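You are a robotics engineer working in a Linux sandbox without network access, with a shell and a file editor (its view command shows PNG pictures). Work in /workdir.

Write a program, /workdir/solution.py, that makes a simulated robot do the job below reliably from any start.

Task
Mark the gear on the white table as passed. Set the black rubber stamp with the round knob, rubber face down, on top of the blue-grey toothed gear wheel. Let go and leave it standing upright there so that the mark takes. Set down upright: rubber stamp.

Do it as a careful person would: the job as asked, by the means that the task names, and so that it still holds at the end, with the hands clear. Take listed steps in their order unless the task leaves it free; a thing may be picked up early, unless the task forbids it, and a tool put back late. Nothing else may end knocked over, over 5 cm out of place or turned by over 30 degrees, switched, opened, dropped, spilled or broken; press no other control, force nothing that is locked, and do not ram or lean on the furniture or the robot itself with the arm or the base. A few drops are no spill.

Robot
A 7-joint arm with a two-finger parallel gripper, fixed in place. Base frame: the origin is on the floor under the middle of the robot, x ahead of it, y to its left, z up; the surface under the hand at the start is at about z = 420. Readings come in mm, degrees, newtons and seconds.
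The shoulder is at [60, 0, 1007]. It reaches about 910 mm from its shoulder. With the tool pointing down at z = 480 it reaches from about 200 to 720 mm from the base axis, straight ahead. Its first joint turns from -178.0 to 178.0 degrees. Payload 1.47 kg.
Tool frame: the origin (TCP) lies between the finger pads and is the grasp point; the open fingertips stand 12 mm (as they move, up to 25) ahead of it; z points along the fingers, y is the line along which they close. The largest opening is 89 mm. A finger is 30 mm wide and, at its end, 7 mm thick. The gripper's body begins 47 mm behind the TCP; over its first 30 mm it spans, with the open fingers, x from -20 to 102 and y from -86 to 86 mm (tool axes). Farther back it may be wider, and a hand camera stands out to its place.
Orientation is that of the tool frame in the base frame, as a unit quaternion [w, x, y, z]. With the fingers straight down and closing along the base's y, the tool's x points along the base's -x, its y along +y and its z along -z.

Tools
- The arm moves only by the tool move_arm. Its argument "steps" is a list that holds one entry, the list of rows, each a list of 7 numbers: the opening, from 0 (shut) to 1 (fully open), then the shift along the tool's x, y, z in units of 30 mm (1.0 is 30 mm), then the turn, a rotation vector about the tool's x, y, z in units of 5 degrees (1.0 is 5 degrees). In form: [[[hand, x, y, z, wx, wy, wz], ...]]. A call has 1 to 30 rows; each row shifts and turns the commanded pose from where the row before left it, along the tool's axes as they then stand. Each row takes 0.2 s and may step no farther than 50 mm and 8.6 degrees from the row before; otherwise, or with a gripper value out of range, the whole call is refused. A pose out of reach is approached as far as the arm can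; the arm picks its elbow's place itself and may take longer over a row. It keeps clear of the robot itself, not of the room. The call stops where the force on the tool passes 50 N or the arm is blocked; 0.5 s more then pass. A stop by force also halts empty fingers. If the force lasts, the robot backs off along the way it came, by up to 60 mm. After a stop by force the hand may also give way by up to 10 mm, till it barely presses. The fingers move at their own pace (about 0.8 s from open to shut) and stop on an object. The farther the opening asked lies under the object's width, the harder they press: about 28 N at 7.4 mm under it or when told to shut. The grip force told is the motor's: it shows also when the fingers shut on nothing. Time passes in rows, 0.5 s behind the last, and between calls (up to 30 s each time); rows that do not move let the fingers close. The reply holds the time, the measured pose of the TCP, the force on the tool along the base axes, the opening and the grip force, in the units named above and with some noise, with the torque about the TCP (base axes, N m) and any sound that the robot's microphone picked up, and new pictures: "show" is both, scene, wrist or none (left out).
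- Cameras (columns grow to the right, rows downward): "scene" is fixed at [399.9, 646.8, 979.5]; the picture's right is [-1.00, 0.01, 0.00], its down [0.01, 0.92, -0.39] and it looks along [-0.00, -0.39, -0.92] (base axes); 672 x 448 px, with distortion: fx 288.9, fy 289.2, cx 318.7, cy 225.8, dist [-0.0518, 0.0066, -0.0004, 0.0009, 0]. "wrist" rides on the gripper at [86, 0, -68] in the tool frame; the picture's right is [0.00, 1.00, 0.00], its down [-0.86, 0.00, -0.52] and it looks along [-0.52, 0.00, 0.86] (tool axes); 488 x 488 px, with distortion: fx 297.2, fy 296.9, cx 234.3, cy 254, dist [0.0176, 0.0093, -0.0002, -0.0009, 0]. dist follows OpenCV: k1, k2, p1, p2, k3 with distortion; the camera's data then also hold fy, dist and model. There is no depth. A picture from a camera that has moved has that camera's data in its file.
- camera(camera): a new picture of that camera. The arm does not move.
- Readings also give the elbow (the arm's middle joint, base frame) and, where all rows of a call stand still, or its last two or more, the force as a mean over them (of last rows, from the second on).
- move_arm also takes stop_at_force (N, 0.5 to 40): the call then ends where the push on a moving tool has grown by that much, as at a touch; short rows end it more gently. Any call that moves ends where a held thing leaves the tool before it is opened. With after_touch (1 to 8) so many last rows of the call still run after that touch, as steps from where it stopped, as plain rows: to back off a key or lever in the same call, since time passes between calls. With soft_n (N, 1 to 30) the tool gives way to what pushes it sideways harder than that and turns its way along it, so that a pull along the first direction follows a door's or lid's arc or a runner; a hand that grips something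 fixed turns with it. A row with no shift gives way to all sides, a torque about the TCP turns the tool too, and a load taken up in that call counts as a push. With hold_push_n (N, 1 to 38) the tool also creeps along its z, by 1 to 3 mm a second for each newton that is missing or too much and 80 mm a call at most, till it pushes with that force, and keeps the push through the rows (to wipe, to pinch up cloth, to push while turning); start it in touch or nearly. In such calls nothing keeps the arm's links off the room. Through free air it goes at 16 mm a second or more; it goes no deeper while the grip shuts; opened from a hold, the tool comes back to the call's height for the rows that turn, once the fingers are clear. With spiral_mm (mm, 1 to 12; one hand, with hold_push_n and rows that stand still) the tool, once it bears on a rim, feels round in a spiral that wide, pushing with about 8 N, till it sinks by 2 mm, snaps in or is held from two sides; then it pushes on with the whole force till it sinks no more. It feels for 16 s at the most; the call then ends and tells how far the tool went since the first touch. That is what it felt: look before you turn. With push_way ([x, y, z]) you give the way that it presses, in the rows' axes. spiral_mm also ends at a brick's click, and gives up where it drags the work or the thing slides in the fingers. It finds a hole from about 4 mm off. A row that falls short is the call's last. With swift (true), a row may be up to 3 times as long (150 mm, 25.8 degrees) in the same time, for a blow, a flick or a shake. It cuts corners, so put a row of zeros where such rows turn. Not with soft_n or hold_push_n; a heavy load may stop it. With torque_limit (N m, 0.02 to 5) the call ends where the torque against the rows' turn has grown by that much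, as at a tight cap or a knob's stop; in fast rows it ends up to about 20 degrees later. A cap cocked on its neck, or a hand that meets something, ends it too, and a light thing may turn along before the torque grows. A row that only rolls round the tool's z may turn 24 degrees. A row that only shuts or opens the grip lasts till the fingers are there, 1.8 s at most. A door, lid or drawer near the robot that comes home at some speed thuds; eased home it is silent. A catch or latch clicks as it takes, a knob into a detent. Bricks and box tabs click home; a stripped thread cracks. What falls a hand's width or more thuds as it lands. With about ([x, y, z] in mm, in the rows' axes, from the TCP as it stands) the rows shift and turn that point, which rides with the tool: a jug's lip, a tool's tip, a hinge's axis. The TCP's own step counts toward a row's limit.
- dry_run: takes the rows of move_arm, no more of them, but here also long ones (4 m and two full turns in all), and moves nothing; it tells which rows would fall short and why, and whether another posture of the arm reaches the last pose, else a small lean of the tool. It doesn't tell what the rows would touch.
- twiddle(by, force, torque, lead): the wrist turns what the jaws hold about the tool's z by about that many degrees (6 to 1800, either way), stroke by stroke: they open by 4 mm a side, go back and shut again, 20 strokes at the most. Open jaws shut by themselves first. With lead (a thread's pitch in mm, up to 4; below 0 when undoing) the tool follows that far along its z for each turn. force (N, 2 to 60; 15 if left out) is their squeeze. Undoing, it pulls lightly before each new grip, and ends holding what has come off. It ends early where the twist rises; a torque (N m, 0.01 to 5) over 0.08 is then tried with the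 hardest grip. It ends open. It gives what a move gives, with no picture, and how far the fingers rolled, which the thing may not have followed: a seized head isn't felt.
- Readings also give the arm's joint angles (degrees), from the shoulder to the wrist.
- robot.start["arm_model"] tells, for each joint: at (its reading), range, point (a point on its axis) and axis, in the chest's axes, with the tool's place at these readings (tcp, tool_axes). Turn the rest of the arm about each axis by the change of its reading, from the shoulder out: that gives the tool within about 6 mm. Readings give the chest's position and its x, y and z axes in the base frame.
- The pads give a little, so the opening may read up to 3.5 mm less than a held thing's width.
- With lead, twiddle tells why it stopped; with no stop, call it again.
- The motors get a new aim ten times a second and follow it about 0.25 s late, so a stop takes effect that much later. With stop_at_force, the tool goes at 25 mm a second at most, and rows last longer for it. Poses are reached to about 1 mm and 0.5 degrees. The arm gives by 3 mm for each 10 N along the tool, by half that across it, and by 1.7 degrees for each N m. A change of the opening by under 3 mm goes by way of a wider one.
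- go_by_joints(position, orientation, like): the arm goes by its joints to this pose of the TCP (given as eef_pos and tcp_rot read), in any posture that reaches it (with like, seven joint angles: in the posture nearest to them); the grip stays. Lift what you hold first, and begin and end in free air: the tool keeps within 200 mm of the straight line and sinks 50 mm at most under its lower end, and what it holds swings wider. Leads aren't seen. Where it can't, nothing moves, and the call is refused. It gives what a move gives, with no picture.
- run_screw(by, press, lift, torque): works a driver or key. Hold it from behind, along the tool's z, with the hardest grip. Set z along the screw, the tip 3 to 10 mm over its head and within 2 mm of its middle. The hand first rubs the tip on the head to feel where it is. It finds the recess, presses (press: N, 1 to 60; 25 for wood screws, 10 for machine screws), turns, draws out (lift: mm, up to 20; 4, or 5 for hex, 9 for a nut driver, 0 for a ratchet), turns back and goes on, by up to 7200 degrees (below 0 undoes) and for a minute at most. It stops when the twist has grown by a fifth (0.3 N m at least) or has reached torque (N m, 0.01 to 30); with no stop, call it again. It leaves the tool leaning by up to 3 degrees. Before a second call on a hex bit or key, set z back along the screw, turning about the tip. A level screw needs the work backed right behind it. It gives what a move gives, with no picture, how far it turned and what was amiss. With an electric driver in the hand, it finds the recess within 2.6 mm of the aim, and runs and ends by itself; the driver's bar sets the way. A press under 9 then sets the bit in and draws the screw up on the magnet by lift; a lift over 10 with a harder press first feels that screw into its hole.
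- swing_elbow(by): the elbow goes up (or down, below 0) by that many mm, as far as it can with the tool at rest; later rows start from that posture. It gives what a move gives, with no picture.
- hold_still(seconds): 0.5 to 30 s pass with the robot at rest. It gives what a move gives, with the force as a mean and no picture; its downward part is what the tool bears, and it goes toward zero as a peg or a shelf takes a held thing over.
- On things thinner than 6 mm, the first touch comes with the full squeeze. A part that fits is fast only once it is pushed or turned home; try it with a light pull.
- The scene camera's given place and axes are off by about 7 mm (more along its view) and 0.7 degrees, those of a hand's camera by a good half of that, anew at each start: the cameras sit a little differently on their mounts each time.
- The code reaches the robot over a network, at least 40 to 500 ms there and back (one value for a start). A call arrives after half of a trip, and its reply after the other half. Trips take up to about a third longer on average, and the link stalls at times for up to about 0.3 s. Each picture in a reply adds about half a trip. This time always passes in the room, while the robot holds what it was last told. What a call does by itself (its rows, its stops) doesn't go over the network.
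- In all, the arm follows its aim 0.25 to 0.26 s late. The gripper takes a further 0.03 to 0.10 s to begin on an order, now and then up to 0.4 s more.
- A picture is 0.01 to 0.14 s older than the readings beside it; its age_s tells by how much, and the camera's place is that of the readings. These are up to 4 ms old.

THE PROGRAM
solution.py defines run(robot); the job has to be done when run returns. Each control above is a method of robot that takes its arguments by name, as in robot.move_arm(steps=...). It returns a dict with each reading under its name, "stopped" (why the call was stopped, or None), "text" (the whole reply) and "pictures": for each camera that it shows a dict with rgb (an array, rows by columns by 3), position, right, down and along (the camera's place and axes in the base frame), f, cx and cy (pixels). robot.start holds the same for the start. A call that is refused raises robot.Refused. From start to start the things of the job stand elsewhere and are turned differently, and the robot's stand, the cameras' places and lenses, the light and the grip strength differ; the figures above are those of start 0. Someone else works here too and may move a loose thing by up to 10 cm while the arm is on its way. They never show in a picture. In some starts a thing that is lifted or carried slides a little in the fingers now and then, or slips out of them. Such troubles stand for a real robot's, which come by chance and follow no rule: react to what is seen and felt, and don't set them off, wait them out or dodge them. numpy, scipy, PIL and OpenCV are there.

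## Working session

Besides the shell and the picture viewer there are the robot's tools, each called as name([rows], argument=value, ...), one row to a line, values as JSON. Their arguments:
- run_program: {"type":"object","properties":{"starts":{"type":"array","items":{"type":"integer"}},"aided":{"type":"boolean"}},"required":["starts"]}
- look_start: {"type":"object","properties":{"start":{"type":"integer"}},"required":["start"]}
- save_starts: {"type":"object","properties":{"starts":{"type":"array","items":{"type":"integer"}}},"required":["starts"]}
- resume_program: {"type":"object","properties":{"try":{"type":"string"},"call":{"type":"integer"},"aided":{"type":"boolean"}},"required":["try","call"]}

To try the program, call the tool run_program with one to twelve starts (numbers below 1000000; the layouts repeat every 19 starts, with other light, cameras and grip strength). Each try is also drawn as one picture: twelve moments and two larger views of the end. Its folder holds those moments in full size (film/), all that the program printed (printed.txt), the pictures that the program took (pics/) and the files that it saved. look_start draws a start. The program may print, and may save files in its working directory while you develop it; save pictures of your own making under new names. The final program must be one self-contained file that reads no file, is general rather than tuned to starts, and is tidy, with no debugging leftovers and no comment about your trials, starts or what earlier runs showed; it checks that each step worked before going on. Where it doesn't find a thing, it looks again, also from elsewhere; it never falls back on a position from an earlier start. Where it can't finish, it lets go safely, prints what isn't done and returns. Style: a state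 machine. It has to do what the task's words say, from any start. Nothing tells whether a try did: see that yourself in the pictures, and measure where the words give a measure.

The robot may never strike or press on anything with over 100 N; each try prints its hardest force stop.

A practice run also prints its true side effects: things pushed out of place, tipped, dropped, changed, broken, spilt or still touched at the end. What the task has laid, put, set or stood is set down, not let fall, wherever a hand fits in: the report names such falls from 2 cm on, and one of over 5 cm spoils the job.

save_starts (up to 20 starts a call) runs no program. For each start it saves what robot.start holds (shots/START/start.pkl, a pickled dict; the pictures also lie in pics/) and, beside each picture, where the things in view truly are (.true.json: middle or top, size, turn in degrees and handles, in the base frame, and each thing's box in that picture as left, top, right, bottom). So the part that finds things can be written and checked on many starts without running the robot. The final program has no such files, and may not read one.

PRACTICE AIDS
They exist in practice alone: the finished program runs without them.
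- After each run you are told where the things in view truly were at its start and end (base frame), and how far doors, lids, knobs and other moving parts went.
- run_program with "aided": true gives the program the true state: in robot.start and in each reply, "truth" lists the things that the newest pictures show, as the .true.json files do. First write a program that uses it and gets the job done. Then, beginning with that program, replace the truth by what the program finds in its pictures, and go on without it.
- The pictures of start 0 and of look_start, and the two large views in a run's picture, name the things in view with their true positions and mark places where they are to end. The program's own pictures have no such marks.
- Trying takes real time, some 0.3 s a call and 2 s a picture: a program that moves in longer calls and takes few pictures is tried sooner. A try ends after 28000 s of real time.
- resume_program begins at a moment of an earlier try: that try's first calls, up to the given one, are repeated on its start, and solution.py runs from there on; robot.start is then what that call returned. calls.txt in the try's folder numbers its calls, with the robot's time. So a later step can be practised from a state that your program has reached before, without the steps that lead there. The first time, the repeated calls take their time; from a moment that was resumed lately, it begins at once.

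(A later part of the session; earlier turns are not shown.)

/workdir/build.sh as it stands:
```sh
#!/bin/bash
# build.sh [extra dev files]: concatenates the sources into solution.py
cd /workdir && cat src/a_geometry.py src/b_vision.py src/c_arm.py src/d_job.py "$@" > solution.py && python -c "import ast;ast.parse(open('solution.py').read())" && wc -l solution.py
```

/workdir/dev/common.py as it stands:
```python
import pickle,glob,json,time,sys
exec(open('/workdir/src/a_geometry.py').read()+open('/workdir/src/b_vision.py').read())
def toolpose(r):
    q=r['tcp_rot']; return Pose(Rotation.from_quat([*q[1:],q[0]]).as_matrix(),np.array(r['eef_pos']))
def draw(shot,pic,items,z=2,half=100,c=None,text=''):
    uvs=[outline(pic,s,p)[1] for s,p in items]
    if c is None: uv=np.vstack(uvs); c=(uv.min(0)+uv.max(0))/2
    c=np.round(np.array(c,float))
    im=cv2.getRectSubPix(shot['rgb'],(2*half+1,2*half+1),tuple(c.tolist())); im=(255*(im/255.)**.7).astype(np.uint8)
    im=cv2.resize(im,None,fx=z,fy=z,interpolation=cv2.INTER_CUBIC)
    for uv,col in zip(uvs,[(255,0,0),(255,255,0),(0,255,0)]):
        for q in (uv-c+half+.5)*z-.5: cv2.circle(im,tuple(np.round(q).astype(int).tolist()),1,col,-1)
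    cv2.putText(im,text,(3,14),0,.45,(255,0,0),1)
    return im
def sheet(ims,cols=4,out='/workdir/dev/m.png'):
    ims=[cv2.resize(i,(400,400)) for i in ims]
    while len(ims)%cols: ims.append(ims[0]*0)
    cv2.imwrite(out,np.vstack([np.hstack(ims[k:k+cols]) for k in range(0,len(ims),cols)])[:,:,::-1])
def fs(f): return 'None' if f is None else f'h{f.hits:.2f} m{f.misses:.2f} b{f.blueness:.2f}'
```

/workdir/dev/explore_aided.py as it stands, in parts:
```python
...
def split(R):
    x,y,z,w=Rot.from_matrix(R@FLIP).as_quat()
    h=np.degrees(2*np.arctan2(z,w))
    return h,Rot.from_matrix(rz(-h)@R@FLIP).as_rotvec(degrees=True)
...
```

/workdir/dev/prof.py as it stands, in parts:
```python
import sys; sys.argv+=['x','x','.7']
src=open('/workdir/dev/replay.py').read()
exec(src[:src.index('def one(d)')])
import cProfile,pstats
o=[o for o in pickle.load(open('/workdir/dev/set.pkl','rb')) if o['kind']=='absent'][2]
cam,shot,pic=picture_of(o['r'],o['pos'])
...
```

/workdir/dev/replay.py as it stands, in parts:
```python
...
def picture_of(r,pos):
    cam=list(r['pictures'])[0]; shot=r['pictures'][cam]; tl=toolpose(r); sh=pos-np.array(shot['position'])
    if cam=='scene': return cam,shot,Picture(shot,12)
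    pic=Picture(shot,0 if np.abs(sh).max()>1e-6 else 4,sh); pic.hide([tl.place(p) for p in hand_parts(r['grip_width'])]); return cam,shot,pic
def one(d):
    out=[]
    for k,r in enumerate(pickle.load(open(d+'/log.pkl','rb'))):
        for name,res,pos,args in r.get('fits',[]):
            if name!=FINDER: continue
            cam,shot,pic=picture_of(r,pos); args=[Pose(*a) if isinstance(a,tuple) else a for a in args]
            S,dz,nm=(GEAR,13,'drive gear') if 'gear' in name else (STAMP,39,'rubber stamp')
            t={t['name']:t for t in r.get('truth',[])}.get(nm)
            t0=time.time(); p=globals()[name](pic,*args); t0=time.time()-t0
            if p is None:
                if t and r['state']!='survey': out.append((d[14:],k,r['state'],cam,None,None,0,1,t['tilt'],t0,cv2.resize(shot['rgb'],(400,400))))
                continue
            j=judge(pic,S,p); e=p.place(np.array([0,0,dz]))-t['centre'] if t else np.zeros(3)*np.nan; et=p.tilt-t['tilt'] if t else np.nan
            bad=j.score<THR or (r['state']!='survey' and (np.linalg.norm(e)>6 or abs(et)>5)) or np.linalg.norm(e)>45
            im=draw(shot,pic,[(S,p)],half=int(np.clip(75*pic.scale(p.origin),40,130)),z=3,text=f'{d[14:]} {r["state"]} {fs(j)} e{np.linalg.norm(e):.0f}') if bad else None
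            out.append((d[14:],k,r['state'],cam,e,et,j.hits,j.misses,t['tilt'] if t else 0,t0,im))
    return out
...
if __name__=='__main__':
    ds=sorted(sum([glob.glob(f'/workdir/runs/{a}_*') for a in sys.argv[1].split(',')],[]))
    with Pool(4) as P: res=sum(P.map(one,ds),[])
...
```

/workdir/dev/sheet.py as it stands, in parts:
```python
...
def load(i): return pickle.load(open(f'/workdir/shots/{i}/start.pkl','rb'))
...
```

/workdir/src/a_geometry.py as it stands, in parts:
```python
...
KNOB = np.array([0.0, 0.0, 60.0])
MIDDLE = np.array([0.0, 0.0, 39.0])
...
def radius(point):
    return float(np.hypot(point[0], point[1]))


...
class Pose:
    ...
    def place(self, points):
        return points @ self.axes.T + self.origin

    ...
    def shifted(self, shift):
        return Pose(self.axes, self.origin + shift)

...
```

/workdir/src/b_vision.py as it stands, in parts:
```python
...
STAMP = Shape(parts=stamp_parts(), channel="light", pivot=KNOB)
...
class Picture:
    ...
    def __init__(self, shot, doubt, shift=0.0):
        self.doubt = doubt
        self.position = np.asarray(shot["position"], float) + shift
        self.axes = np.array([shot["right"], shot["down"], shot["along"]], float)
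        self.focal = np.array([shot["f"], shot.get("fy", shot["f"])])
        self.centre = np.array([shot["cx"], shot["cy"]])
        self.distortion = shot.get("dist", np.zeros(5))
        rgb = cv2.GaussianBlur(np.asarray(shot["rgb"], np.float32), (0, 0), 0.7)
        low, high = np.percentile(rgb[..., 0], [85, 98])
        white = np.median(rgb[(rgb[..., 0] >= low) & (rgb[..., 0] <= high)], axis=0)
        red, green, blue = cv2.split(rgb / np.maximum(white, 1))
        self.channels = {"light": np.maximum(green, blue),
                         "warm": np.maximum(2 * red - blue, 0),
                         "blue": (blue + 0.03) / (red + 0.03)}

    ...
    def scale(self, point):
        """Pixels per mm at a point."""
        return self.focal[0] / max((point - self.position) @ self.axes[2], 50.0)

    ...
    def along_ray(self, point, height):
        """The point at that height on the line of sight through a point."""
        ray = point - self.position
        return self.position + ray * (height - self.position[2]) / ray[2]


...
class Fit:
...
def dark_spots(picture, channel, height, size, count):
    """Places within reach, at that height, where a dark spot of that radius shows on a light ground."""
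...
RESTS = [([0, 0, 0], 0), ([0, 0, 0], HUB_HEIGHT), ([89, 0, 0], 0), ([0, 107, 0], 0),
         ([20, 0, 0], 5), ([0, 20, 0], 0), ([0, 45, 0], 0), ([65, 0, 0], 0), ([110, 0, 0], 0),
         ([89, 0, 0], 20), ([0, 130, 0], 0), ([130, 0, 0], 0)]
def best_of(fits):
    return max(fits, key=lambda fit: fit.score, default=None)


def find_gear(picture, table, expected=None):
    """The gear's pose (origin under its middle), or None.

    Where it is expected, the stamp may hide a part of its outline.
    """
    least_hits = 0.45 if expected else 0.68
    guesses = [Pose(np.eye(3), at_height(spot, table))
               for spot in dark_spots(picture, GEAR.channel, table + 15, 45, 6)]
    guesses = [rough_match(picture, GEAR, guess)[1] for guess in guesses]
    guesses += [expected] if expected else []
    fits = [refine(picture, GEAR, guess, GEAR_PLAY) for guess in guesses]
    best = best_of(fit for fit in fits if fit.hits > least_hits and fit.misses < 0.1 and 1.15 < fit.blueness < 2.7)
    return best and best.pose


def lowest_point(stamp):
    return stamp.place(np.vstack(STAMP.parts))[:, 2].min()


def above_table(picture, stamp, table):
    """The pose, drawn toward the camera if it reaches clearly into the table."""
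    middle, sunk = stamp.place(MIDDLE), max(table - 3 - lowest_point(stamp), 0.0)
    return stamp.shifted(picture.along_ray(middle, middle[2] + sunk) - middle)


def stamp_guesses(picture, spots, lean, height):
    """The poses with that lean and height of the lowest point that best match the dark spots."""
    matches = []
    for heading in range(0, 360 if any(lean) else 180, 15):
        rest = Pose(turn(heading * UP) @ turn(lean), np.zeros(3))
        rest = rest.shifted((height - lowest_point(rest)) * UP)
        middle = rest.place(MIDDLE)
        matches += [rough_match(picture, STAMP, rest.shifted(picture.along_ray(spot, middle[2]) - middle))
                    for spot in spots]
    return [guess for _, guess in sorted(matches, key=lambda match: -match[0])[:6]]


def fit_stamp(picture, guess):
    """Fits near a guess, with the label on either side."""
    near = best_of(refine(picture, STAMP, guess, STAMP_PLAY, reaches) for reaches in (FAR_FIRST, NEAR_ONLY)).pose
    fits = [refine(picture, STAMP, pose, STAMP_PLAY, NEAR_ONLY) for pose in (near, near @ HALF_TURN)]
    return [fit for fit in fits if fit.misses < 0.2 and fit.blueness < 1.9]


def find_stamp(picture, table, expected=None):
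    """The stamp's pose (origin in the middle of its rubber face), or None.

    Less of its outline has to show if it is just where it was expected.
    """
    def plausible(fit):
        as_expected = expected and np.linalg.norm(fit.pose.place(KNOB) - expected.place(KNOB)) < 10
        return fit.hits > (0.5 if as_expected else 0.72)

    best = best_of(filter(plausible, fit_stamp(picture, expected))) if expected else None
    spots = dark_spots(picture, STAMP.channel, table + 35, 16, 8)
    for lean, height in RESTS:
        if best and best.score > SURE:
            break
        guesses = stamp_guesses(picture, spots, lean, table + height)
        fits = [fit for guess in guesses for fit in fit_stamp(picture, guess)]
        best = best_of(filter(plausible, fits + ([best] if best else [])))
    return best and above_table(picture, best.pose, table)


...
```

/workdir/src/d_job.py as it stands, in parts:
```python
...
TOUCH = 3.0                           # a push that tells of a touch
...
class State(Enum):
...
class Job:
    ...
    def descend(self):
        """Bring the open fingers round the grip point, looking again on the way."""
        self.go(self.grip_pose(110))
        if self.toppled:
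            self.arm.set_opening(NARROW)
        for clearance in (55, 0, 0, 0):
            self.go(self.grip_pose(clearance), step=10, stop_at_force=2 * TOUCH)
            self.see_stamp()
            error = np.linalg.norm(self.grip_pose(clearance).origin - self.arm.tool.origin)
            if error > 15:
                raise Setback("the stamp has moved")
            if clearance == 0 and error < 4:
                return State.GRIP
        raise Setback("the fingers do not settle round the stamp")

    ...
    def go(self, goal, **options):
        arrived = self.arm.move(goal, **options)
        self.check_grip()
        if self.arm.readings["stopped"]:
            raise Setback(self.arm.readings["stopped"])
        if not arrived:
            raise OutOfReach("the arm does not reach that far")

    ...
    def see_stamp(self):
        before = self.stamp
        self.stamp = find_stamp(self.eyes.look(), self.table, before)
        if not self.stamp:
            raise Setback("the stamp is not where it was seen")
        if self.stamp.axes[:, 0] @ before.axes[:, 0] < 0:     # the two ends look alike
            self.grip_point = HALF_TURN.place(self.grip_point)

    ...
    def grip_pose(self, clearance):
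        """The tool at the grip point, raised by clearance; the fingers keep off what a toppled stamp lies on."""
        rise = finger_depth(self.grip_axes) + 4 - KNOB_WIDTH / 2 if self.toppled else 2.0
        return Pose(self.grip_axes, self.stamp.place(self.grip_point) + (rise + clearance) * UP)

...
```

View /workdir/dev/m.png

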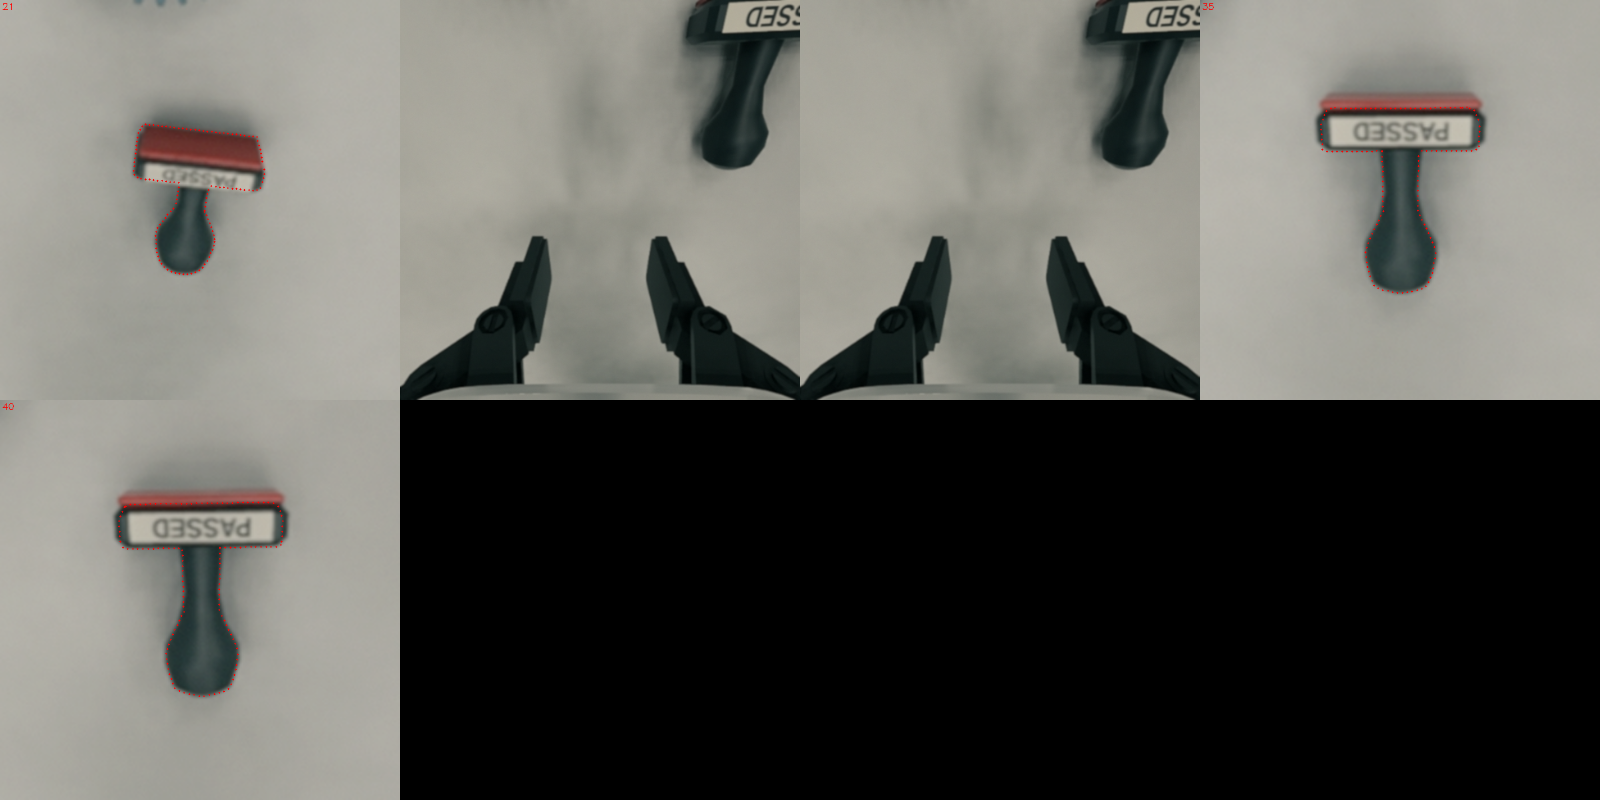

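```bash
cd /workdir && export OMP_NUM_THREADS=1 && cat > /tmp/t1.py <<'EOF'
import sys; sys.argv+=['x','x','1']
src=open('/workdir/dev/replay.py').read()
exec(src[:src.index('def one(d)')])
S=[o for o in pickle.load(open('/workdir/dev/set.pkl','rb')) if o['id'] in('033_start1035:35',)]
o=S[0]
cam,shot,pic=picture_of(o['r'],o['pos'])
spots = dark_spots(pic, STAMP.channel, 455, 16, 8)
print(o['centre'],o['tilt'])
for lean,h in RESTS:
    fits=[f for g in stamp_guesses(pic,spots,lean,420+h) for f in fit_stamp(pic,g)]
    b=best_of(fits)
    if b: print(lean,h,fs(b),b.pose.place(MIDDLE).round(1),round(b.pose.tilt),round(lowest_point(b.pose)), above_table(pic,b.pose,420).place(MIDDLE).round(1))
EOF
python /tmp/t1.py
```

```text
[447. 370. 436.] 89
[89, 0, 0] 0 h0.81 m0.16 b1.32 [447.3 369.3 435.5] 90 420 [447.3 369.3 435.5]
[65, 0, 0] 0 h0.82 m0.05 b1.32 [446.4 368.5 430.8] 63 402 [449.7 371.3 446. ]
[110, 0, 0] 0 h0.46 m0.00 b1.56 [173.7 110.9 444.1] 110 421 [173.7 110.9 444.1]
[89, 0, 0] 20 h0.79 m0.18 b1.32 [447.4 369.4 435.9] 89 420 [447.4 369.4 435.9]
[130, 0, 0] 0 h0.34 m0.11 b1.54 [197.6 136.5 452.3] 130 421 [197.6 136.5 452.3]
```

```bash
cd /workdir && export OMP_NUM_THREADS=1 && python - <<'EOF'
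p='src/b_vision.py'; s=open(p).read()
s=s.replace('''        self.channels = {"light": np.maximum(green, blue),
''','''        cool = np.maximum(green, blue)
        self.channels = {"light": np.clip(2 * cool - red, 0, cool),       # the red rubber counts as dark
''')
open(p,'w').write(s)
EOF
python /tmp/t1.py; cat dev/t_scene.py | head -30; timeout 560 python dev/t_fresh.py toppled,upright
```

```text
[447. 370. 436.] 89
[89, 0, 0] 0 h0.85 m0.14 b1.30 [446.2 368.4 433.8] 90 418 [446.2 368.4 433.8]
[65, 0, 0] 0 h0.87 m0.04 b1.30 [446.2 368.3 430.2] 63 401 [449.6 371.2 445.9]
[110, 0, 0] 0 h0.46 m0.00 b1.56 [173.7 110.9 444.1] 110 421 [173.7 110.9 444.1]
[89, 0, 0] 20 h0.80 m0.17 b1.32 [447.2 369.3 435.4] 89 420 [447.2 369.3 435.4]
[130, 0, 0] 0 h0.34 m0.11 b1.54 [197.6 136.5 452.3] 130 421 [197.6 136.5 452.3]
exec(open('/workdir/dev/common.py').read())
from multiprocessing import Pool
np.set_printoptions(suppress=True)
def one(i):
    out=[]
    d=pickle.load(open(f'shots/{i}/start.pkl','rb'))
    T={t['name']:t for t in json.load(open(f'shots/{i}/pics/000_scene.true.json'))['things']}
    for cam in('scene','wrist'):
        if cam=='scene': pic=Picture(d['pictures'][cam],12)
        else:
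            tl=toolpose(d); ce=camera_error(d['pictures'][cam],tl,d['grip_width'])
            pic=Picture(d['pictures'][cam],0 if ce is not None else 4,tl.axes@ce if ce is not None else 0); pic.hide([tl.place(p) for p in hand_parts(d['grip_width'])])
        for name,fn,S,dz in(('drive gear',find_gear,GEAR,13),('rubber stamp',find_stamp,STAMP,39)):
            p=fn(pic,420); c=np.array(T[name]['centre'])
            if p is None: out.append((i,cam,name,None)); continue
            j=judge(pic,S,p); out.append((i,cam,name,[np.linalg.norm((p.place(np.array([0,0,dz]))-c)[:2]),p.tilt,j.hits,j.misses,j.blueness]))
    return out
if __name__=='__main__':
    with Pool(2) as P: res=sum(P.map(one,sorted(int(p.split('/')[1]) for p in glob.glob('shots/*'))),[])
    st={}
    for i,cam,name,v in res:
        if (v is None and cam=='scene') or (v and (v[0]>45 or v[1]>20)): print('BAD',i,cam,name,v and np.round(v,2))
        elif v: st.setdefault((cam,name),[]).append(v)
    for k,v in st.items(): print(k,len(v)); print(np.percentile(v,[0,10,50,90,100],axis=0).round(2).T)
('toppled', 'scene') 5 ok 3 wrong 1 t 6.2
('toppled', 'wrist') 70 ok 64 wrong 2 t 5.2
('upright', 'scene') 5 ok 5 wrong 0 t 0.6
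('upright', 'wrist') 31 ok 31 wrong 0 t 0.9
['023_start87:65', '028_start1011:30', '028_start1011:33', '033_start1027:29', '033_start1028:27', '033_start1028:92', '033_start1028:213', '033_start1035:35']
```

```bash
cd /workdir && export OMP_NUM_THREADS=1 && python - <<'EOF'
p='src/b_vision.py'; s=open(p).read()
s=s.replace('''        cool = np.maximum(green, blue)
        self.channels = {"light": np.clip(2 * cool - red, 0, cool),       # the red rubber counts as dark
''','''        self.channels = {"light": np.maximum(green, blue),
''')
open(p,'w').write(s)
EOF
cat > /tmp/t2.py <<'EOF'
import sys; sys.argv+=['x','x','1']
src=open('/workdir/dev/replay.py').read()
exec(src[:src.index('def one(d)')])
st={}
for d in sorted(sum([glob.glob(f'/workdir/runs/{a}_*') for a in '023,024,025,026,028,029,030,033'.split(',')],[])):
    try: L=pickle.load(open(d+'/log.pkl','rb'))
    except Exception: continue
    for k,r in enumerate(L):
        for name,res,pos,args in r.get('fits',[]):
            if name!='find_stamp' or res is None: continue
            p=Pose(*res); cam=list(r['pictures'])[0]
            s=lowest_point(p)-args[0]
            st.setdefault((cam,r['state'],'top' if p.tilt>8 else 'up'),[]).append((s,d[14:]))
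for k,v in sorted(st.items()):
    a=np.array([x[0] for x in v]); print(k,len(a),np.percentile(a,[0,1,5,50]).round(1),sorted({x[1] for x in v if x[0]<-5}))
EOF
python /tmp/t2.py
```

```text
('scene', 'survey', 'top') 21 [-11.9 -11.9 -11.8  -8.6] ['033_start1028']
('scene', 'survey', 'up') 19 [-9.3 -9.1 -8.4 -1.5] ['023_start84', '023_start85', '025_start91', '028_start1024', '033_start1026', '033_start1031']
('wrist', 'descend', 'top') 292 [-23.3 -13.5  -5.7  -0.2] ['023_start78', '025_start93', '028_start1012', '030_start1024', '033_start1027', '033_start1032', '033_start1038']
('wrist', 'descend', 'up') 278 [-1.2 -0.8 -0.5  0.4] []
('wrist', 'inspect_stamp', 'top') 250 [-18.  -15.  -13.1   0.3] ['023_start78', '023_start87', '033_start1027', '033_start1035']
('wrist', 'inspect_stamp', 'up') 139 [-2.8 -2.3 -1.8 -0.2] []
('wrist', 'survey', 'top') 11 [-4.  -3.9 -3.6 -0.5] []
('wrist', 'survey', 'up') 31 [-6.5 -6.2 -5.5 -1.5] ['023_start78', '023_start80', '023_start88']
('wrist', 'verify', 'up') 48 [20.1 20.8 21.8 25.9] []
```

```bash
cd /workdir && export OMP_NUM_THREADS=1 && python - <<'EOF'
p='src/b_vision.py'; s=open(p).read()
a=s.index('def above_table'); b=s.index('def stamp_guesses')
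s=s[:a]+'''def above_table(picture, fit, table):
    """A fit that reaches clearly into the table is drawn toward the camera, and marked down for it."""
    middle = fit.pose.place(MIDDLE)
    sunk = max(table - 3 - picture.doubt - lowest_point(fit.pose), 0.0)
    pose = fit.pose.shifted(picture.along_ray(middle, middle[2] + sunk) - middle)
    return Fit(pose, fit.hits, fit.misses + 0.025 * sunk, fit.blueness)


'''+s[b:]
s=s.replace('''def fit_stamp(picture, guess):''','''def fit_stamp(picture, table, guess):''')
s=s.replace('''    return [fit for fit in fits if fit.misses < 0.2 and fit.blueness < 1.9]''','''    return [above_table(picture, fit, table) for fit in fits if fit.misses < 0.2 and fit.blueness < 1.9]''')
s=s.replace('fit_stamp(picture, expected)','fit_stamp(picture, table, expected)').replace('in fit_stamp(picture, guess)]','in fit_stamp(picture, table, guess)]')
s=s.replace('return best and above_table(picture, best.pose, table)','return best and best.pose')
open(p,'w').write(s)
EOF
timeout 280 python dev/t_fresh.py toppled; cat > /tmp/t3.py <<'EOF'
import sys; sys.argv+=['x','x','1']
src=open('/workdir/dev/replay.py').read()
exec(src[:src.index('def one(d)')])
jobs=[]
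for d in sorted(sum([glob.glob(f'/workdir/runs/{a}_*') for a in '023,025,028,030,033'.split(',')],[])):
    L=pickle.load(open(d+'/log.pkl','rb')); n=0
    for k,r in enumerate(L):
        for name,res,pos,args in r.get('fits',[]):
            if name!='find_stamp' or res is None or 'wrist' not in r['pictures']: continue
            p=Pose(*res)
            if lowest_point(p)-args[0]<-5 and p.tilt>8 and n<3: n+=1; jobs.append((d[14:],k,r,p,pos,args))
ims=[]
for d,k,r,p,pos,args in jobs:
    cam,shot,pic=picture_of(r,pos); args=[Pose(*a) if isinstance(a,tuple) else a for a in args]
    q=find_stamp(pic,*args); t={t['name']:t for t in r.get('truth',[])}.get('rubber stamp')
    f=lambda p:((p.place(MIDDLE)-t['centre']).round(0),round(p.tilt-t['tilt']))
    print(d,k,r['state'],r['grip_width'],t and t['tilt'],t and f(p),t and q and f(q))
EOF
timeout 290 python /tmp/t3.py
```

```text
('toppled', 'scene') 5 ok 3 wrong 1 t 7.3
('toppled', 'wrist') 70 ok 65 wrong 0 t 5.8
['028_start1011:30', '028_start1011:33', '033_start1027:29', '033_start1028:27', '033_start1028:34', '033_start1028:92', '033_start1028:213']
023_start78 25 inspect_stamp 88.6 89 (array([ -2.,  -6., -15.]), -4) (array([ 2., -1., -1.]), 1)
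023_start78 31 descend 52.0 89 (array([ 0., -1., -6.]), -13) (array([ 0., -0., -1.]), 0)
023_start87 26 inspect_stamp 88.8 89 (array([ -4.,  -2., -11.]), -3) (array([-2., -1., -1.]), -3)
025_start93 30 descend 52.1 89 (array([-4.,  0., -6.]), -1) (array([-1.,  1., -0.]), 4)
028_start1012 37 descend 51.5 89 (array([-1.,  0., -6.]), -14) (array([-1.,  0., -1.]), -1)
030_start1024 601 descend 52.0 89 (array([3., 2., 2.]), 5) (array([2., 2., 2.]), 6)
030_start1024 681 descend 52.0 89 (array([2., 1., 2.]), 4) (array([1., 1., 1.]), 6)
030_start1024 815 descend 51.8 89 (array([3., 1., 2.]), 3) (array([2., 1., 2.]), 6)
033_start1027 42 inspect_stamp 88.5 89 (array([ -7.,   0., -12.]), -4) (array([-1.,  1.,  1.]), 2)
033_start1027 69 inspect_stamp 88.8 89 (array([ -8.,   0., -15.]), -5) (array([-1.,  1.,  1.]), 1)
033_start1027 101 descend 51.8 89 (array([ 0., -0., -5.]), -14) (array([-0., -0., -0.]), 0)
033_start1032 84 descend 51.8 89 (array([2., 1., 4.]), 8) (array([1., 1., 2.]), 7)
033_start1035 35 inspect_stamp 88.3 89 (array([ -5.,  -5., -14.]), -4) (array([ 0., -1., -1.]), 1)
033_start1035 40 inspect_stamp 88.3 89 (array([ -4.,  -4., -13.]), -3) (array([-0., -1., -1.]), 5)
033_start1035 45 inspect_stamp 88.3 89 (array([ -4.,  -4., -13.]), -3) (array([-1., -1., -1.]), 4)
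033_start1038 33 descend 52.0 72 (array([ 4.,  9., -3.]), -16) (array([ 1.,  1., -0.]), -1)
033_start1038 35 descend 52.0 72 (array([ 4., 10., -2.]), -16) (array([ 2.,  0., -0.]), 0)
033_start1038 116 descend 52.1 89 (array([-1.,  3., -5.]), 0) (array([-0.,  3., -3.]), 0)
```

```bash
cd /workdir && export OMP_NUM_THREADS=1 && grep -n "above_table\|fit_stamp" src/b_vision.py && cat > /tmp/t1.py <<'EOF'
import sys; sys.argv+=['x','x','1']
src=open('/workdir/dev/replay.py').read()
exec(src[:src.index('def one(d)')])
for o in pickle.load(open('/workdir/dev/set.pkl','rb')):
    if o['id'] not in('033_start1028:27','033_start1028:34','033_start1028:92','033_start1028:213'): continue
    cam,shot,pic=picture_of(o['r'],o['pos'])
    spots = dark_spots(pic, STAMP.channel, 455, 16, 8)
    print(o['id'],o['centre'],o['tilt'])
    for lean,h in [([110,0,0],0),([120,0,0],0),([130,0,0],0),([0,130,0],0)]:
        fits=[f for g in stamp_guesses(pic,spots,lean,420+h) for f in fit_stamp(pic,420,g)]
        b=best_of(fits)
        if b: print('  ',lean,h,fs(b),(b.pose.place(MIDDLE)-o['centre']).round(1),round(b.pose.tilt),round(lowest_point(b.pose)))
EOF
python /tmp/t1.py
```

```text
295:def above_table(picture, fit, table):
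315:def fit_stamp(picture, table, guess):
319:    return [above_table(picture, fit, table) for fit in fits if fit.misses < 0.2 and fit.blueness < 1.9]
331:    best = best_of(filter(plausible, fit_stamp(picture, table, expected))) if expected else None
337:        fits = [fit for guess in guesses for fit in fit_stamp(picture, table, guess)]
033_start1028:27 [210. 511. 448.] 120
   [110, 0, 0] 0 h0.64 m0.17 b1.24 [-0.7  1.5  0.6] 111 425
   [120, 0, 0] 0 h0.29 m0.16 b1.15 [-23.4   1.4  -0.5] 120 420
   [130, 0, 0] 0 h0.61 m0.08 b1.30 [1.6 2.2 1.4] 128 419
   [0, 130, 0] 0 h0.46 m0.13 b1.38 [2.2 4.6 1.1] 129 418
033_start1028:34 [210. 511. 448.] 120
   [110, 0, 0] 0 h0.30 m0.19 b1.11 [262.9 -11.5  -5. ] 109 420
   [130, 0, 0] 0 h0.69 m0.01 b1.17 [2.7 2.2 0.7] 130 417
   [0, 130, 0] 0 h0.58 m0.19 b1.30 [2.9 1.9 1.9] 130 419
033_start1028:92 [210. 511. 448.] 120
   [110, 0, 0] 0 h0.39 m0.18 b1.38 [ 0.5  8.2 -2.6] 109 422
   [120, 0, 0] 0 h0.64 m0.16 b1.31 [0.2 1.2 0. ] 120 420
   [130, 0, 0] 0 h0.64 m0.06 b1.33 [ 1.1  1.1 -0. ] 128 417
   [0, 130, 0] 0 h0.50 m0.10 b1.38 [2.3 4.1 0.5] 130 417
033_start1028:213 [210. 511. 448.] 120
   [110, 0, 0] 0 h0.64 m0.06 b0.70 [-1.2  1.9 -6.8] 108 419
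   [120, 0, 0] 0 h0.54 m0.07 b1.22 [-3.8  2.8  1.4] 115 424
   [130, 0, 0] 0 h0.41 m0.09 b0.28 [-16.    4.6   6.5] 130 423
```

```bash
cd /workdir && export OMP_NUM_THREADS=1 && cat > /tmp/t4.py <<'EOF'
import sys; sys.argv+=['x','x','1']
src=open('/workdir/dev/replay.py').read()
exec(src[:src.index('def one(d)')])
def one(o):
    cam,shot,pic=picture_of(o['r'],o['pos'])
    spots = dark_spots(pic, STAMP.channel, 455, 16, 8)
    if o['centre'] is not None: spots=[s for s in spots if radius(s-o['centre'])>70]
    if not len(spots): return None
    fits=[f for lean,h in RESTS for g in stamp_guesses(pic,spots,lean,420+h) for f in fit_stamp(pic,420,g)]
    fits=[f for f in fits if f.misses<0.1 and (o['centre'] is None or radius(f.pose.place(MIDDLE)-o['centre'])>50)]
    if not fits: return None
    b=max(fits,key=lambda f:f.hits)
    return (round(b.hits,2),round(b.misses,2),round(pic.scale(b.pose.origin),2),o['id'],cam,b.pose.place(MIDDLE).round().tolist(),round(b.pose.tilt))
if __name__=='__main__':
    S=pickle.load(open('/workdir/dev/set.pkl','rb'))
    S=[o for o in S if o['kind']=='absent']+[o for o in S if o['kind']!='absent'][::3]
    with Pool(4) as P: res=[r for r in P.map(one,S,1) if r]
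    for r in sorted(res,reverse=True)[:16]: print(r)
EOF
timeout 570 python /tmp/t4.py
```

```text
(np.float64(0.7), np.float64(0.0), np.float64(0.87), '028_start1011:37', 'wrist', [714.0, -265.0, 472.0], 45)
(np.float64(0.67), np.float64(0.02), np.float64(0.35), '028_start1012:2', 'scene', [-357.0, -152.0, 450.0], 130)
(np.float64(0.64), np.float64(0.03), np.float64(0.75), '033_start1031:29', 'scene', [483.0, 448.0, 459.0], 130)
(np.float64(0.62), np.float64(0.0), np.float64(1.32), '023_start77:25', 'wrist', [514.0, -173.0, 478.0], 21)
(np.float64(0.61), np.float64(0.0), np.float64(1.18), '033_start1038:27', 'wrist', [628.0, 412.0, 476.0], 21)
(np.float64(0.6), np.float64(0.01), np.float64(1.47), '025_start91:49', 'wrist', [515.0, 360.0, 484.0], 22)
(np.float64(0.56), np.float64(0.04), np.float64(0.32), '028_start1014:2', 'scene', [568.0, 494.0, 447.0], 65)
(np.float64(0.55), np.float64(0.02), np.float64(1.22), '028_start1018:25', 'wrist', [467.0, 439.0, 476.0], 16)
(np.float64(0.54), np.float64(0.04), np.float64(0.66), '025_start94:1', 'wrist', [735.0, 169.0, 455.0], 130)
(np.float64(0.54), np.float64(0.0), np.float64(1.05), '023_start81:50', 'wrist', [365.0, 139.0, 467.0], 21)
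(np.float64(0.54), np.float64(0.0), np.float64(0.6), '033_start1029:1', 'wrist', [606.0, -80.0, 469.0], 45)
(np.float64(0.53), np.float64(0.0), np.float64(0.83), '033_start1031:33', 'wrist', [669.0, -280.0, 467.0], 20)
(np.float64(0.53), np.float64(0.0), np.float64(0.74), '023_start85:1', 'wrist', [612.0, -284.0, 443.0], 107)
(np.float64(0.51), np.float64(0.01), np.float64(1.03), '033_start1042:34', 'wrist', [364.0, 138.0, 464.0], 21)
(np.float64(0.5), np.float64(0.06), np.float64(0.4), '033_start1032:133', 'scene', [753.0, 386.0, 445.0], 107)
(np.float64(0.5), np.float64(0.05), np.float64(0.85), '033_start1031:28', 'wrist', [481.0, 452.0, 489.0], 1)
```

```bash
cd /workdir && export OMP_NUM_THREADS=1 && python - <<'EOF'
p='src/b_vision.py'; s=open(p).read()
old='''    Less of its outline has to show if it is just where it was expected.
    """
    def plausible(fit):
        as_expected = expected and np.linalg.norm(fit.pose.place(KNOB) - expected.place(KNOB)) < 10
        return fit.hits > (0.5 if as_expected else 0.72)
'''
new='''    The nearer it is to where it was expected, the less of its outline has to show.
    """
    def plausible(fit):
        distance = np.linalg.norm(fit.pose.place(KNOB) - expected.place(KNOB)) if expected else np.inf
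        return fit.hits > np.interp(distance, [10, 45], [0.5, 0.72])
'''
assert old in s; s=s.replace(old,new); open(p,'w').write(s)
p='src/d_job.py'; s=open(p).read()
old='''            self.go(self.grip_pose(clearance), step=10, stop_at_force=2 * TOUCH)
            self.see_stamp()
'''
new='''            self.go(self.grip_pose(clearance), step=10, stop_at_force=2 * TOUCH)
            if clearance == 0 and not self.by_knob:           # round the block, the fingers hide too much
                return State.GRIP
            self.see_stamp()
'''
assert old in s; s=s.replace(old,new); open(p,'w').write(s)
EOF
./build.sh dev/wrap.py dev/scn_lay.py; cat dev/summ.py | head -40
```

```text
1080 solution.py
import sys,glob,re,pickle,numpy as np
for d in sorted(sum([glob.glob(f'/workdir/runs/{a}_*') for a in sys.argv[1:]],[])):
    try: L=pickle.load(open(d+'/log.pkl','rb'))
    except Exception as e: print(d,'no log'); continue
    T={}; moved=[]; slides=[]; ref=None
    for r in L:
        now={t['name']:t for t in r.get('truth',[])}
        for n,t in now.items():
            if n in T and n in('drive gear','ink pad') and np.linalg.norm(np.subtract(t['centre'],T[n]['centre']))>2: moved.append((n[:5],r['state'],np.subtract(t['centre'],T[n]['centre'])[:2].tolist()))
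            if n in T and n=='rubber stamp' and r['grip_width']>80 and r['state'] in('inspect_gear','inspect_stamp','descend','survey','verify') and np.linalg.norm(np.subtract(t['centre'],T[n]['centre']))>3: moved.append(('stamp',r['state'],np.subtract(t['centre'],T[n]['centre']).tolist()))
        T.update(now); s=now.get('rubber stamp')
        if s and r['gripper_force']>8 and r['grip_width']>8:
            rel=np.array(s['centre'])-r['eef_pos']
            if r['state']=='grip': ref=rel
            elif ref is not None and r['state'] in('align','set_down') and r.get('pictures') and (np.linalg.norm(rel-ref)>4.5 or s['tilt']>3): slides.append(((rel-ref).round().tolist(),s['tilt'],r['grip_width']))
    tr=open(d+'/trace.txt').read()
    mh={k:min([float(x) for x in re.findall(k+r' \[.*? h([\d.]+)',tr)[1:]] or [9]) for k in('find_gear','find_stamp')}
    s,g=T.get('rubber stamp'),T.get('drive gear')
    print(d[14:],s and g and (np.subtract(s['centre'],g['centre']).tolist(),s['tilt']),'minhits',list(mh.values()),'None',tr.count('None'),'SLID',tr.count('SLID'),'SHORT',tr.count('SHORT'),[x[11:60] for x in re.findall('!! .*',tr)],moved or '',slides[:2] or '')
```

run_program(starts=[1027,1028,1032,1035,1038,1045,1046,1047,1048,1049,1050,1051], aided=true)

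```text
start 1027: the program ran to its end; ended at 150 s after 71 calls; force stops 0; side effects: none; picture: runs/034_start1027/film.png
truly, at the start (base frame, mm): rubber stamp middle [417.0, -141.0, 459.0], turned 66.0 degrees; drive gear middle [674.0, 17.0, 433.0], turned 13.0 degrees; ink pad middle [550.0, -184.0, 428.0], turned 0.0 degrees
truly, at the end (base frame, mm): rubber stamp middle [675.0, 17.0, 485.0], turned 96.0 degrees; drive gear middle [674.0, 17.0, 433.0], turned 13.0 degrees; ink pad middle [550.0, -184.0, 428.0], turned 0.0 degrees
CARRY: dev drop
Done: the stamp stands upright on the gear.

start 1028: the program ran to its end; ended at 1920 s after 1019 calls; force stops 0; side effects: stamp tipped; picture: runs/034_start1028/film.png
truly, at the start (base frame, mm): rubber stamp middle [506.0, 295.0, 459.0], turned 74.0 degrees; drive gear middle [148.0, 514.0, 433.0], turned -15.0 degrees
truly, at the end (base frame, mm): drive gear middle [148.0, 514.0, 433.0], turned -15.0 degrees
CARRY: dev lay
INSPECT_STAMP: the stamp is not where it was seen
INSPECT_GEAR: the gear is not where it was seen
INSPECT_GEAR: the gear is not where it was seen
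INSPECT_GEAR: the gear is not where it was seen
INSPECT_GEAR: the gear is not where it was seen
INSPECT_GEAR: the gear is not where it was seen
INSPECT_STAMP: the stamp is not where it was seen
INSPECT_GEAR: the gear is not where it was seen
INSPECT_GEAR: the gear is not where it was seen
INSPECT_GEAR: the gear is not where it was seen
INSPECT_GEAR: the gear is not where it was seen
INSPECT_GEAR: the gear is not where it was seen
INSPECT_GEAR: the gear is not where it was seen
INSPECT_GEAR: the gear is not where it was seen
DESCEND: the stamp has moved
SET_ASIDE: the stamp does not touch down
Not done: the stamp could not be seen to stand upright on the gear.

start 1032: the program ran to its end; ended at 180 s after 85 calls; force stops 0; side effects: none; picture: runs/034_start1032/film.png
truly, at the start (base frame, mm): rubber stamp middle [427.0, 71.0, 459.0], turned -129.0 degrees; drive gear middle [481.0, 484.0, 433.0], turned 79.0 degrees
truly, at the end (base frame, mm): rubber stamp middle [481.0, 485.0, 485.0], turned -150.0 degrees; drive gear middle [481.0, 484.0, 433.0], turned 79.0 degrees
CARRY: the arm does not reach that far
CARRY: the stamp has slipped out of the fingers
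Done: the stamp stands upright on the gear.

start 1035: the program ran to its end; ended at 146 s after 81 calls; force stops 0; side effects: none; picture: runs/034_start1035/film.png
truly, at the start (base frame, mm): rubber stamp middle [475.0, 336.0, 459.0], turned 123.0 degrees; drive gear middle [463.0, 519.0, 433.0], turned 1.0 degrees
truly, at the end (base frame, mm): rubber stamp middle [463.0, 519.0, 485.0], turned 138.0 degrees; drive gear middle [463.0, 519.0, 433.0], turned 1.0 degrees; ink pad middle [716.0, 404.0, 428.0], turned 45.0 degrees
CARRY: dev drop
Done: the stamp stands upright on the gear.

start 1038: the program ran to its end; ended at 406 s after 205 calls; force stops 0; side effects: none; picture: runs/034_start1038/film.png
truly, at the start (base frame, mm): rubber stamp middle [549.0, 186.0, 459.0], turned -28.0 degrees; drive gear middle [373.0, 280.0, 433.0], turned -74.0 degrees; ink pad middle [613.0, 377.0, 428.0], turned 45.0 degrees
truly, at the end (base frame, mm): rubber stamp middle [374.0, 281.0, 485.0], turned 133.0 degrees; drive gear middle [373.0, 280.0, 433.0], turned -74.0 degrees; ink pad middle [607.0, 377.0, 428.0], turned 45.0 degrees
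CARRY: dev lay
TIP_UP: the grip does not loosen as it should
DESCEND: the stamp has moved
DESCEND: stopped in row 6: the force on the tool changed by as much as was asked; the commanded pose now lies on the row's line, as far along as the tool got
Done: the stamp stands upright on the gear.

start 1045: the program ran to its end; ended at 120 s after 68 calls; force stops 0; side effects: none; picture: runs/034_start1045/film.png
truly, at the start (base frame, mm): rubber stamp middle [570.0, 151.0, 459.0], turned 155.0 degrees; drive gear middle [204.0, 651.0, 433.0], turned 159.0 degrees; ink pad middle [637.0, 467.0, 428.0], turned 45.0 degrees
truly, at the end (base frame, mm): rubber stamp middle [205.0, 653.0, 485.0], turned -155.0 degrees; drive gear middle [204.0, 651.0, 433.0], turned 159.0 degrees
CARRY: the arm does not reach that far
VERIFY: the stamp is not seen upright on the hub
Done: the stamp stands upright on the gear.

start 1046: the program ran to its end; ended at 255 s after 69 calls; force stops 0; side effects: stamp tipped; picture: runs/034_start1046/film.png
truly, at the start (base frame, mm): rubber stamp middle [417.0, -141.0, 459.0], turned 66.0 degrees; drive gear middle [674.0, 17.0, 433.0], turned 13.0 degrees; ink pad middle [550.0, -184.0, 428.0], turned 0.0 degrees
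truly, at the end (base frame, mm): rubber stamp middle [611.0, 21.0, 448.0], turned 116.0 degrees; drive gear middle [674.0, 17.0, 433.0], turned 13.0 degrees; ink pad middle [550.0, -184.0, 428.0], turned 0.0 degrees
CARRY: dev lay
DESCEND: the stamp is not where it was seen
The stamp is nowhere to be seen.
Not done: the stamp could not be seen to stand upright on the gear.

start 1047: the program ran to its end; ended at 168 s after 88 calls; force stops 0; side effects: none; picture: runs/034_start1047/film.png
truly, at the start (base frame, mm): rubber stamp middle [506.0, 295.0, 459.0], turned 74.0 degrees; drive gear middle [148.0, 514.0, 433.0], turned -15.0 degrees; ink pad middle [519.0, 490.0, 428.0], turned 45.0 degrees
truly, at the end (base frame, mm): rubber stamp middle [147.0, 512.0, 485.0], turned 161.0 degrees; drive gear middle [148.0, 514.0, 433.0], turned -15.0 degrees
CARRY: dev lay
DESCEND: the stamp has moved
Done: the stamp stands upright on the gear.

start 1048: the program ran to its end; ended at 117 s after 69 calls; force stops 0; side effects: none; picture: runs/034_start1048/film.png
truly, at the start (base frame, mm): rubber stamp middle [433.0, 594.0, 459.0], turned 33.0 degrees; drive gear middle [266.0, 496.0, 433.0], turned 85.0 degrees
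truly, at the end (base frame, mm): rubber stamp middle [266.0, 495.0, 485.0], turned 47.0 degrees; drive gear middle [266.0, 496.0, 433.0], turned 85.0 degrees; ink pad middle [550.0, 510.0, 428.0], turned 45.0 degrees
CARRY: the arm does not reach that far
VERIFY: the stamp is not seen upright on the hub
Done: the stamp stands upright on the gear.

start 1049: the program ran to its end; ended at 208 s after 106 calls; force stops 0; side effects: none; picture: runs/034_start1049/film.png
truly, at the start (base frame, mm): rubber stamp middle [455.0, 292.0, 459.0], turned 28.0 degrees; drive gear middle [400.0, 486.0, 433.0], turned 18.0 degrees
truly, at the end (base frame, mm): rubber stamp middle [400.0, 488.0, 485.0], turned -126.0 degrees; drive gear middle [400.0, 486.0, 433.0], turned 18.0 degrees
CARRY: dev lay
TIP_UP: the stamp has slipped out of the fingers
Done: the stamp stands upright on the gear.

start 1050: the program ran to its end; ended at 386 s after 197 calls; force stops 0; side effects: none; picture: runs/034_start1050/film.png
truly, at the start (base frame, mm): rubber stamp middle [388.0, 189.0, 459.0], turned 68.0 degrees; drive gear middle [115.0, 438.0, 433.0], turned -37.0 degrees
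truly, at the end (base frame, mm): rubber stamp middle [115.0, 441.0, 485.0], turned 165.0 degrees; drive gear middle [115.0, 438.0, 433.0], turned -37.0 degrees
CARRY: the stamp has slipped out of the fingers
TIP_UP: the stamp has slipped out of the fingers
SET_ASIDE: the stamp has slipped out of the fingers
INSPECT_STAMP: the stamp is not where it was seen
INSPECT_STAMP: the arm does not reach that far
TIP_UP: the stamp has slipped out of the fingers
TIP_UP: the stamp has slipped out of the fingers
Done: the stamp stands upright on the gear.

start 1051: the program ran to its end; ended at 127 s after 67 calls; force stops 0; side effects: none; picture: runs/034_start1051/film.png
truly, at the start (base frame, mm): rubber stamp middle [427.0, 71.0, 459.0], turned -129.0 degrees; drive gear middle [481.0, 484.0, 433.0], turned 79.0 degrees; ink pad middle [750.0, 169.0, 428.0], turned 45.0 degrees
truly, at the end (base frame, mm): rubber stamp middle [480.0, 484.0, 485.0], turned -90.0 degrees; drive gear middle [481.0, 484.0, 433.0], turned 79.0 degrees
CARRY: the arm does not reach that far
VERIFY: the stamp is not seen upright on the hub
Done: the stamp stands upright on the gear.
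```

```bash
cd /workdir && grep -n "find_\|^[A-Z!]" runs/034_start1028/trace.txt | sed -n 14,60p | cut -c1-130; echo ......; grep -n "find_\|^[A-Z!]" runs/034_start1028/trace.txt | grep -n "GRIP" | head; echo; grep -n "find_\|^[A-Z!]" runs/034_start1046/trace.txt | sed -n 14,50p | cut -c1-130
```

```text
32:DEV LAY at 0.12 [76. -9.  0.] side 1 twist -103
36:RECOVER
41:INSPECT_STAMP
44:       find_stamp None 15.0s
45:!! Setback('the stamp is not where it was seen')
46:RECOVER
50:SURVEY
53:       find_stamp None 6.0s
56:       find_stamp None 5.9s
58:       find_stamp [926.4 -90.9 446.9] yaw 79 tilt 64.4 h0.83 m0.00 b1.33 4.8s 
59:INSPECT_GEAR
62:       find_gear None 0.1s
63:!! Setback('the gear is not where it was seen')
64:RECOVER
68:SURVEY
71:       find_gear None 0.1s
74:       find_gear None 0.1s
77:       find_gear None 0.1s
79:       find_gear None 0.1s
81:       find_gear None 0.0s
84:       find_gear None 0.1s
87:       find_gear [147.  515.9 430.3] yaw 0 tilt 0.0 h0.70 m0.01 b1.44 0.1s 
88:INSPECT_GEAR
91:       find_gear None 0.1s
92:!! Setback('the gear is not where it was seen')
93:RECOVER
97:SURVEY
99:       find_gear None 0.1s
102:       find_gear None 0.1s
105:       find_gear None 0.1s
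108:       find_gear None 0.1s
110:       find_gear None 0.1s
112:       find_gear None 0.1s
115:       find_gear None 0.1s
118:       find_gear [147.2 515.9 430.7] yaw 0 tilt 0.0 h0.70 m0.01 b1.45 0.1s 
119:INSPECT_GEAR
122:       find_gear None 0.1s
123:!! Setback('the gear is not where it was seen')
124:RECOVER
128:SURVEY
130:       find_gear None 0.1s
133:       find_gear None 0.1s
136:       find_gear None 0.1s
139:       find_gear None 0.1s
141:       find_gear None 0.1s
143:       find_gear None 0.0s
146:       find_gear None 0.2s
......
12:23:GRIP
198:479:GRIP
207:510:GRIP
220:548:GRIP
229:578:GRIP
238:608:GRIP
247:638:GRIP
256:668:GRIP
265:698:GRIP
274:728:GRIP

34:RECOVER
39:INSPECT_STAMP
42:       find_stamp [611.4  23.4 442.5] yaw 116 tilt 110.7 h0.74 m0.12 b0.34 5.7s 
43:DESCEND
48:       find_stamp [611.2  22.2 444.8] yaw -64 tilt 114.0 h0.76 m0.06 b0.37 5.7s 
51:       find_stamp None 5.9s
52:!! Setback('the stamp is not where it was seen')
53:RECOVER
58:SURVEY
60:       find_stamp None 4.1s
63:       find_stamp None 6.2s
66:       find_stamp None 6.1s
68:       find_stamp None 4.9s
71:       find_stamp None 6.0s
74:       find_stamp None 5.9s
77:       find_stamp None 6.0s
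79:       find_stamp None 6.1s
81:       find_stamp None 4.9s
84:       find_stamp None 6.0s
87:       find_stamp None 5.7s
89:       find_stamp None 4.7s
92:       find_stamp None 5.6s
95:       find_stamp None 5.0s
98:       find_stamp None 5.9s
100:       find_stamp None 6.1s
101:GIVE_UP
```

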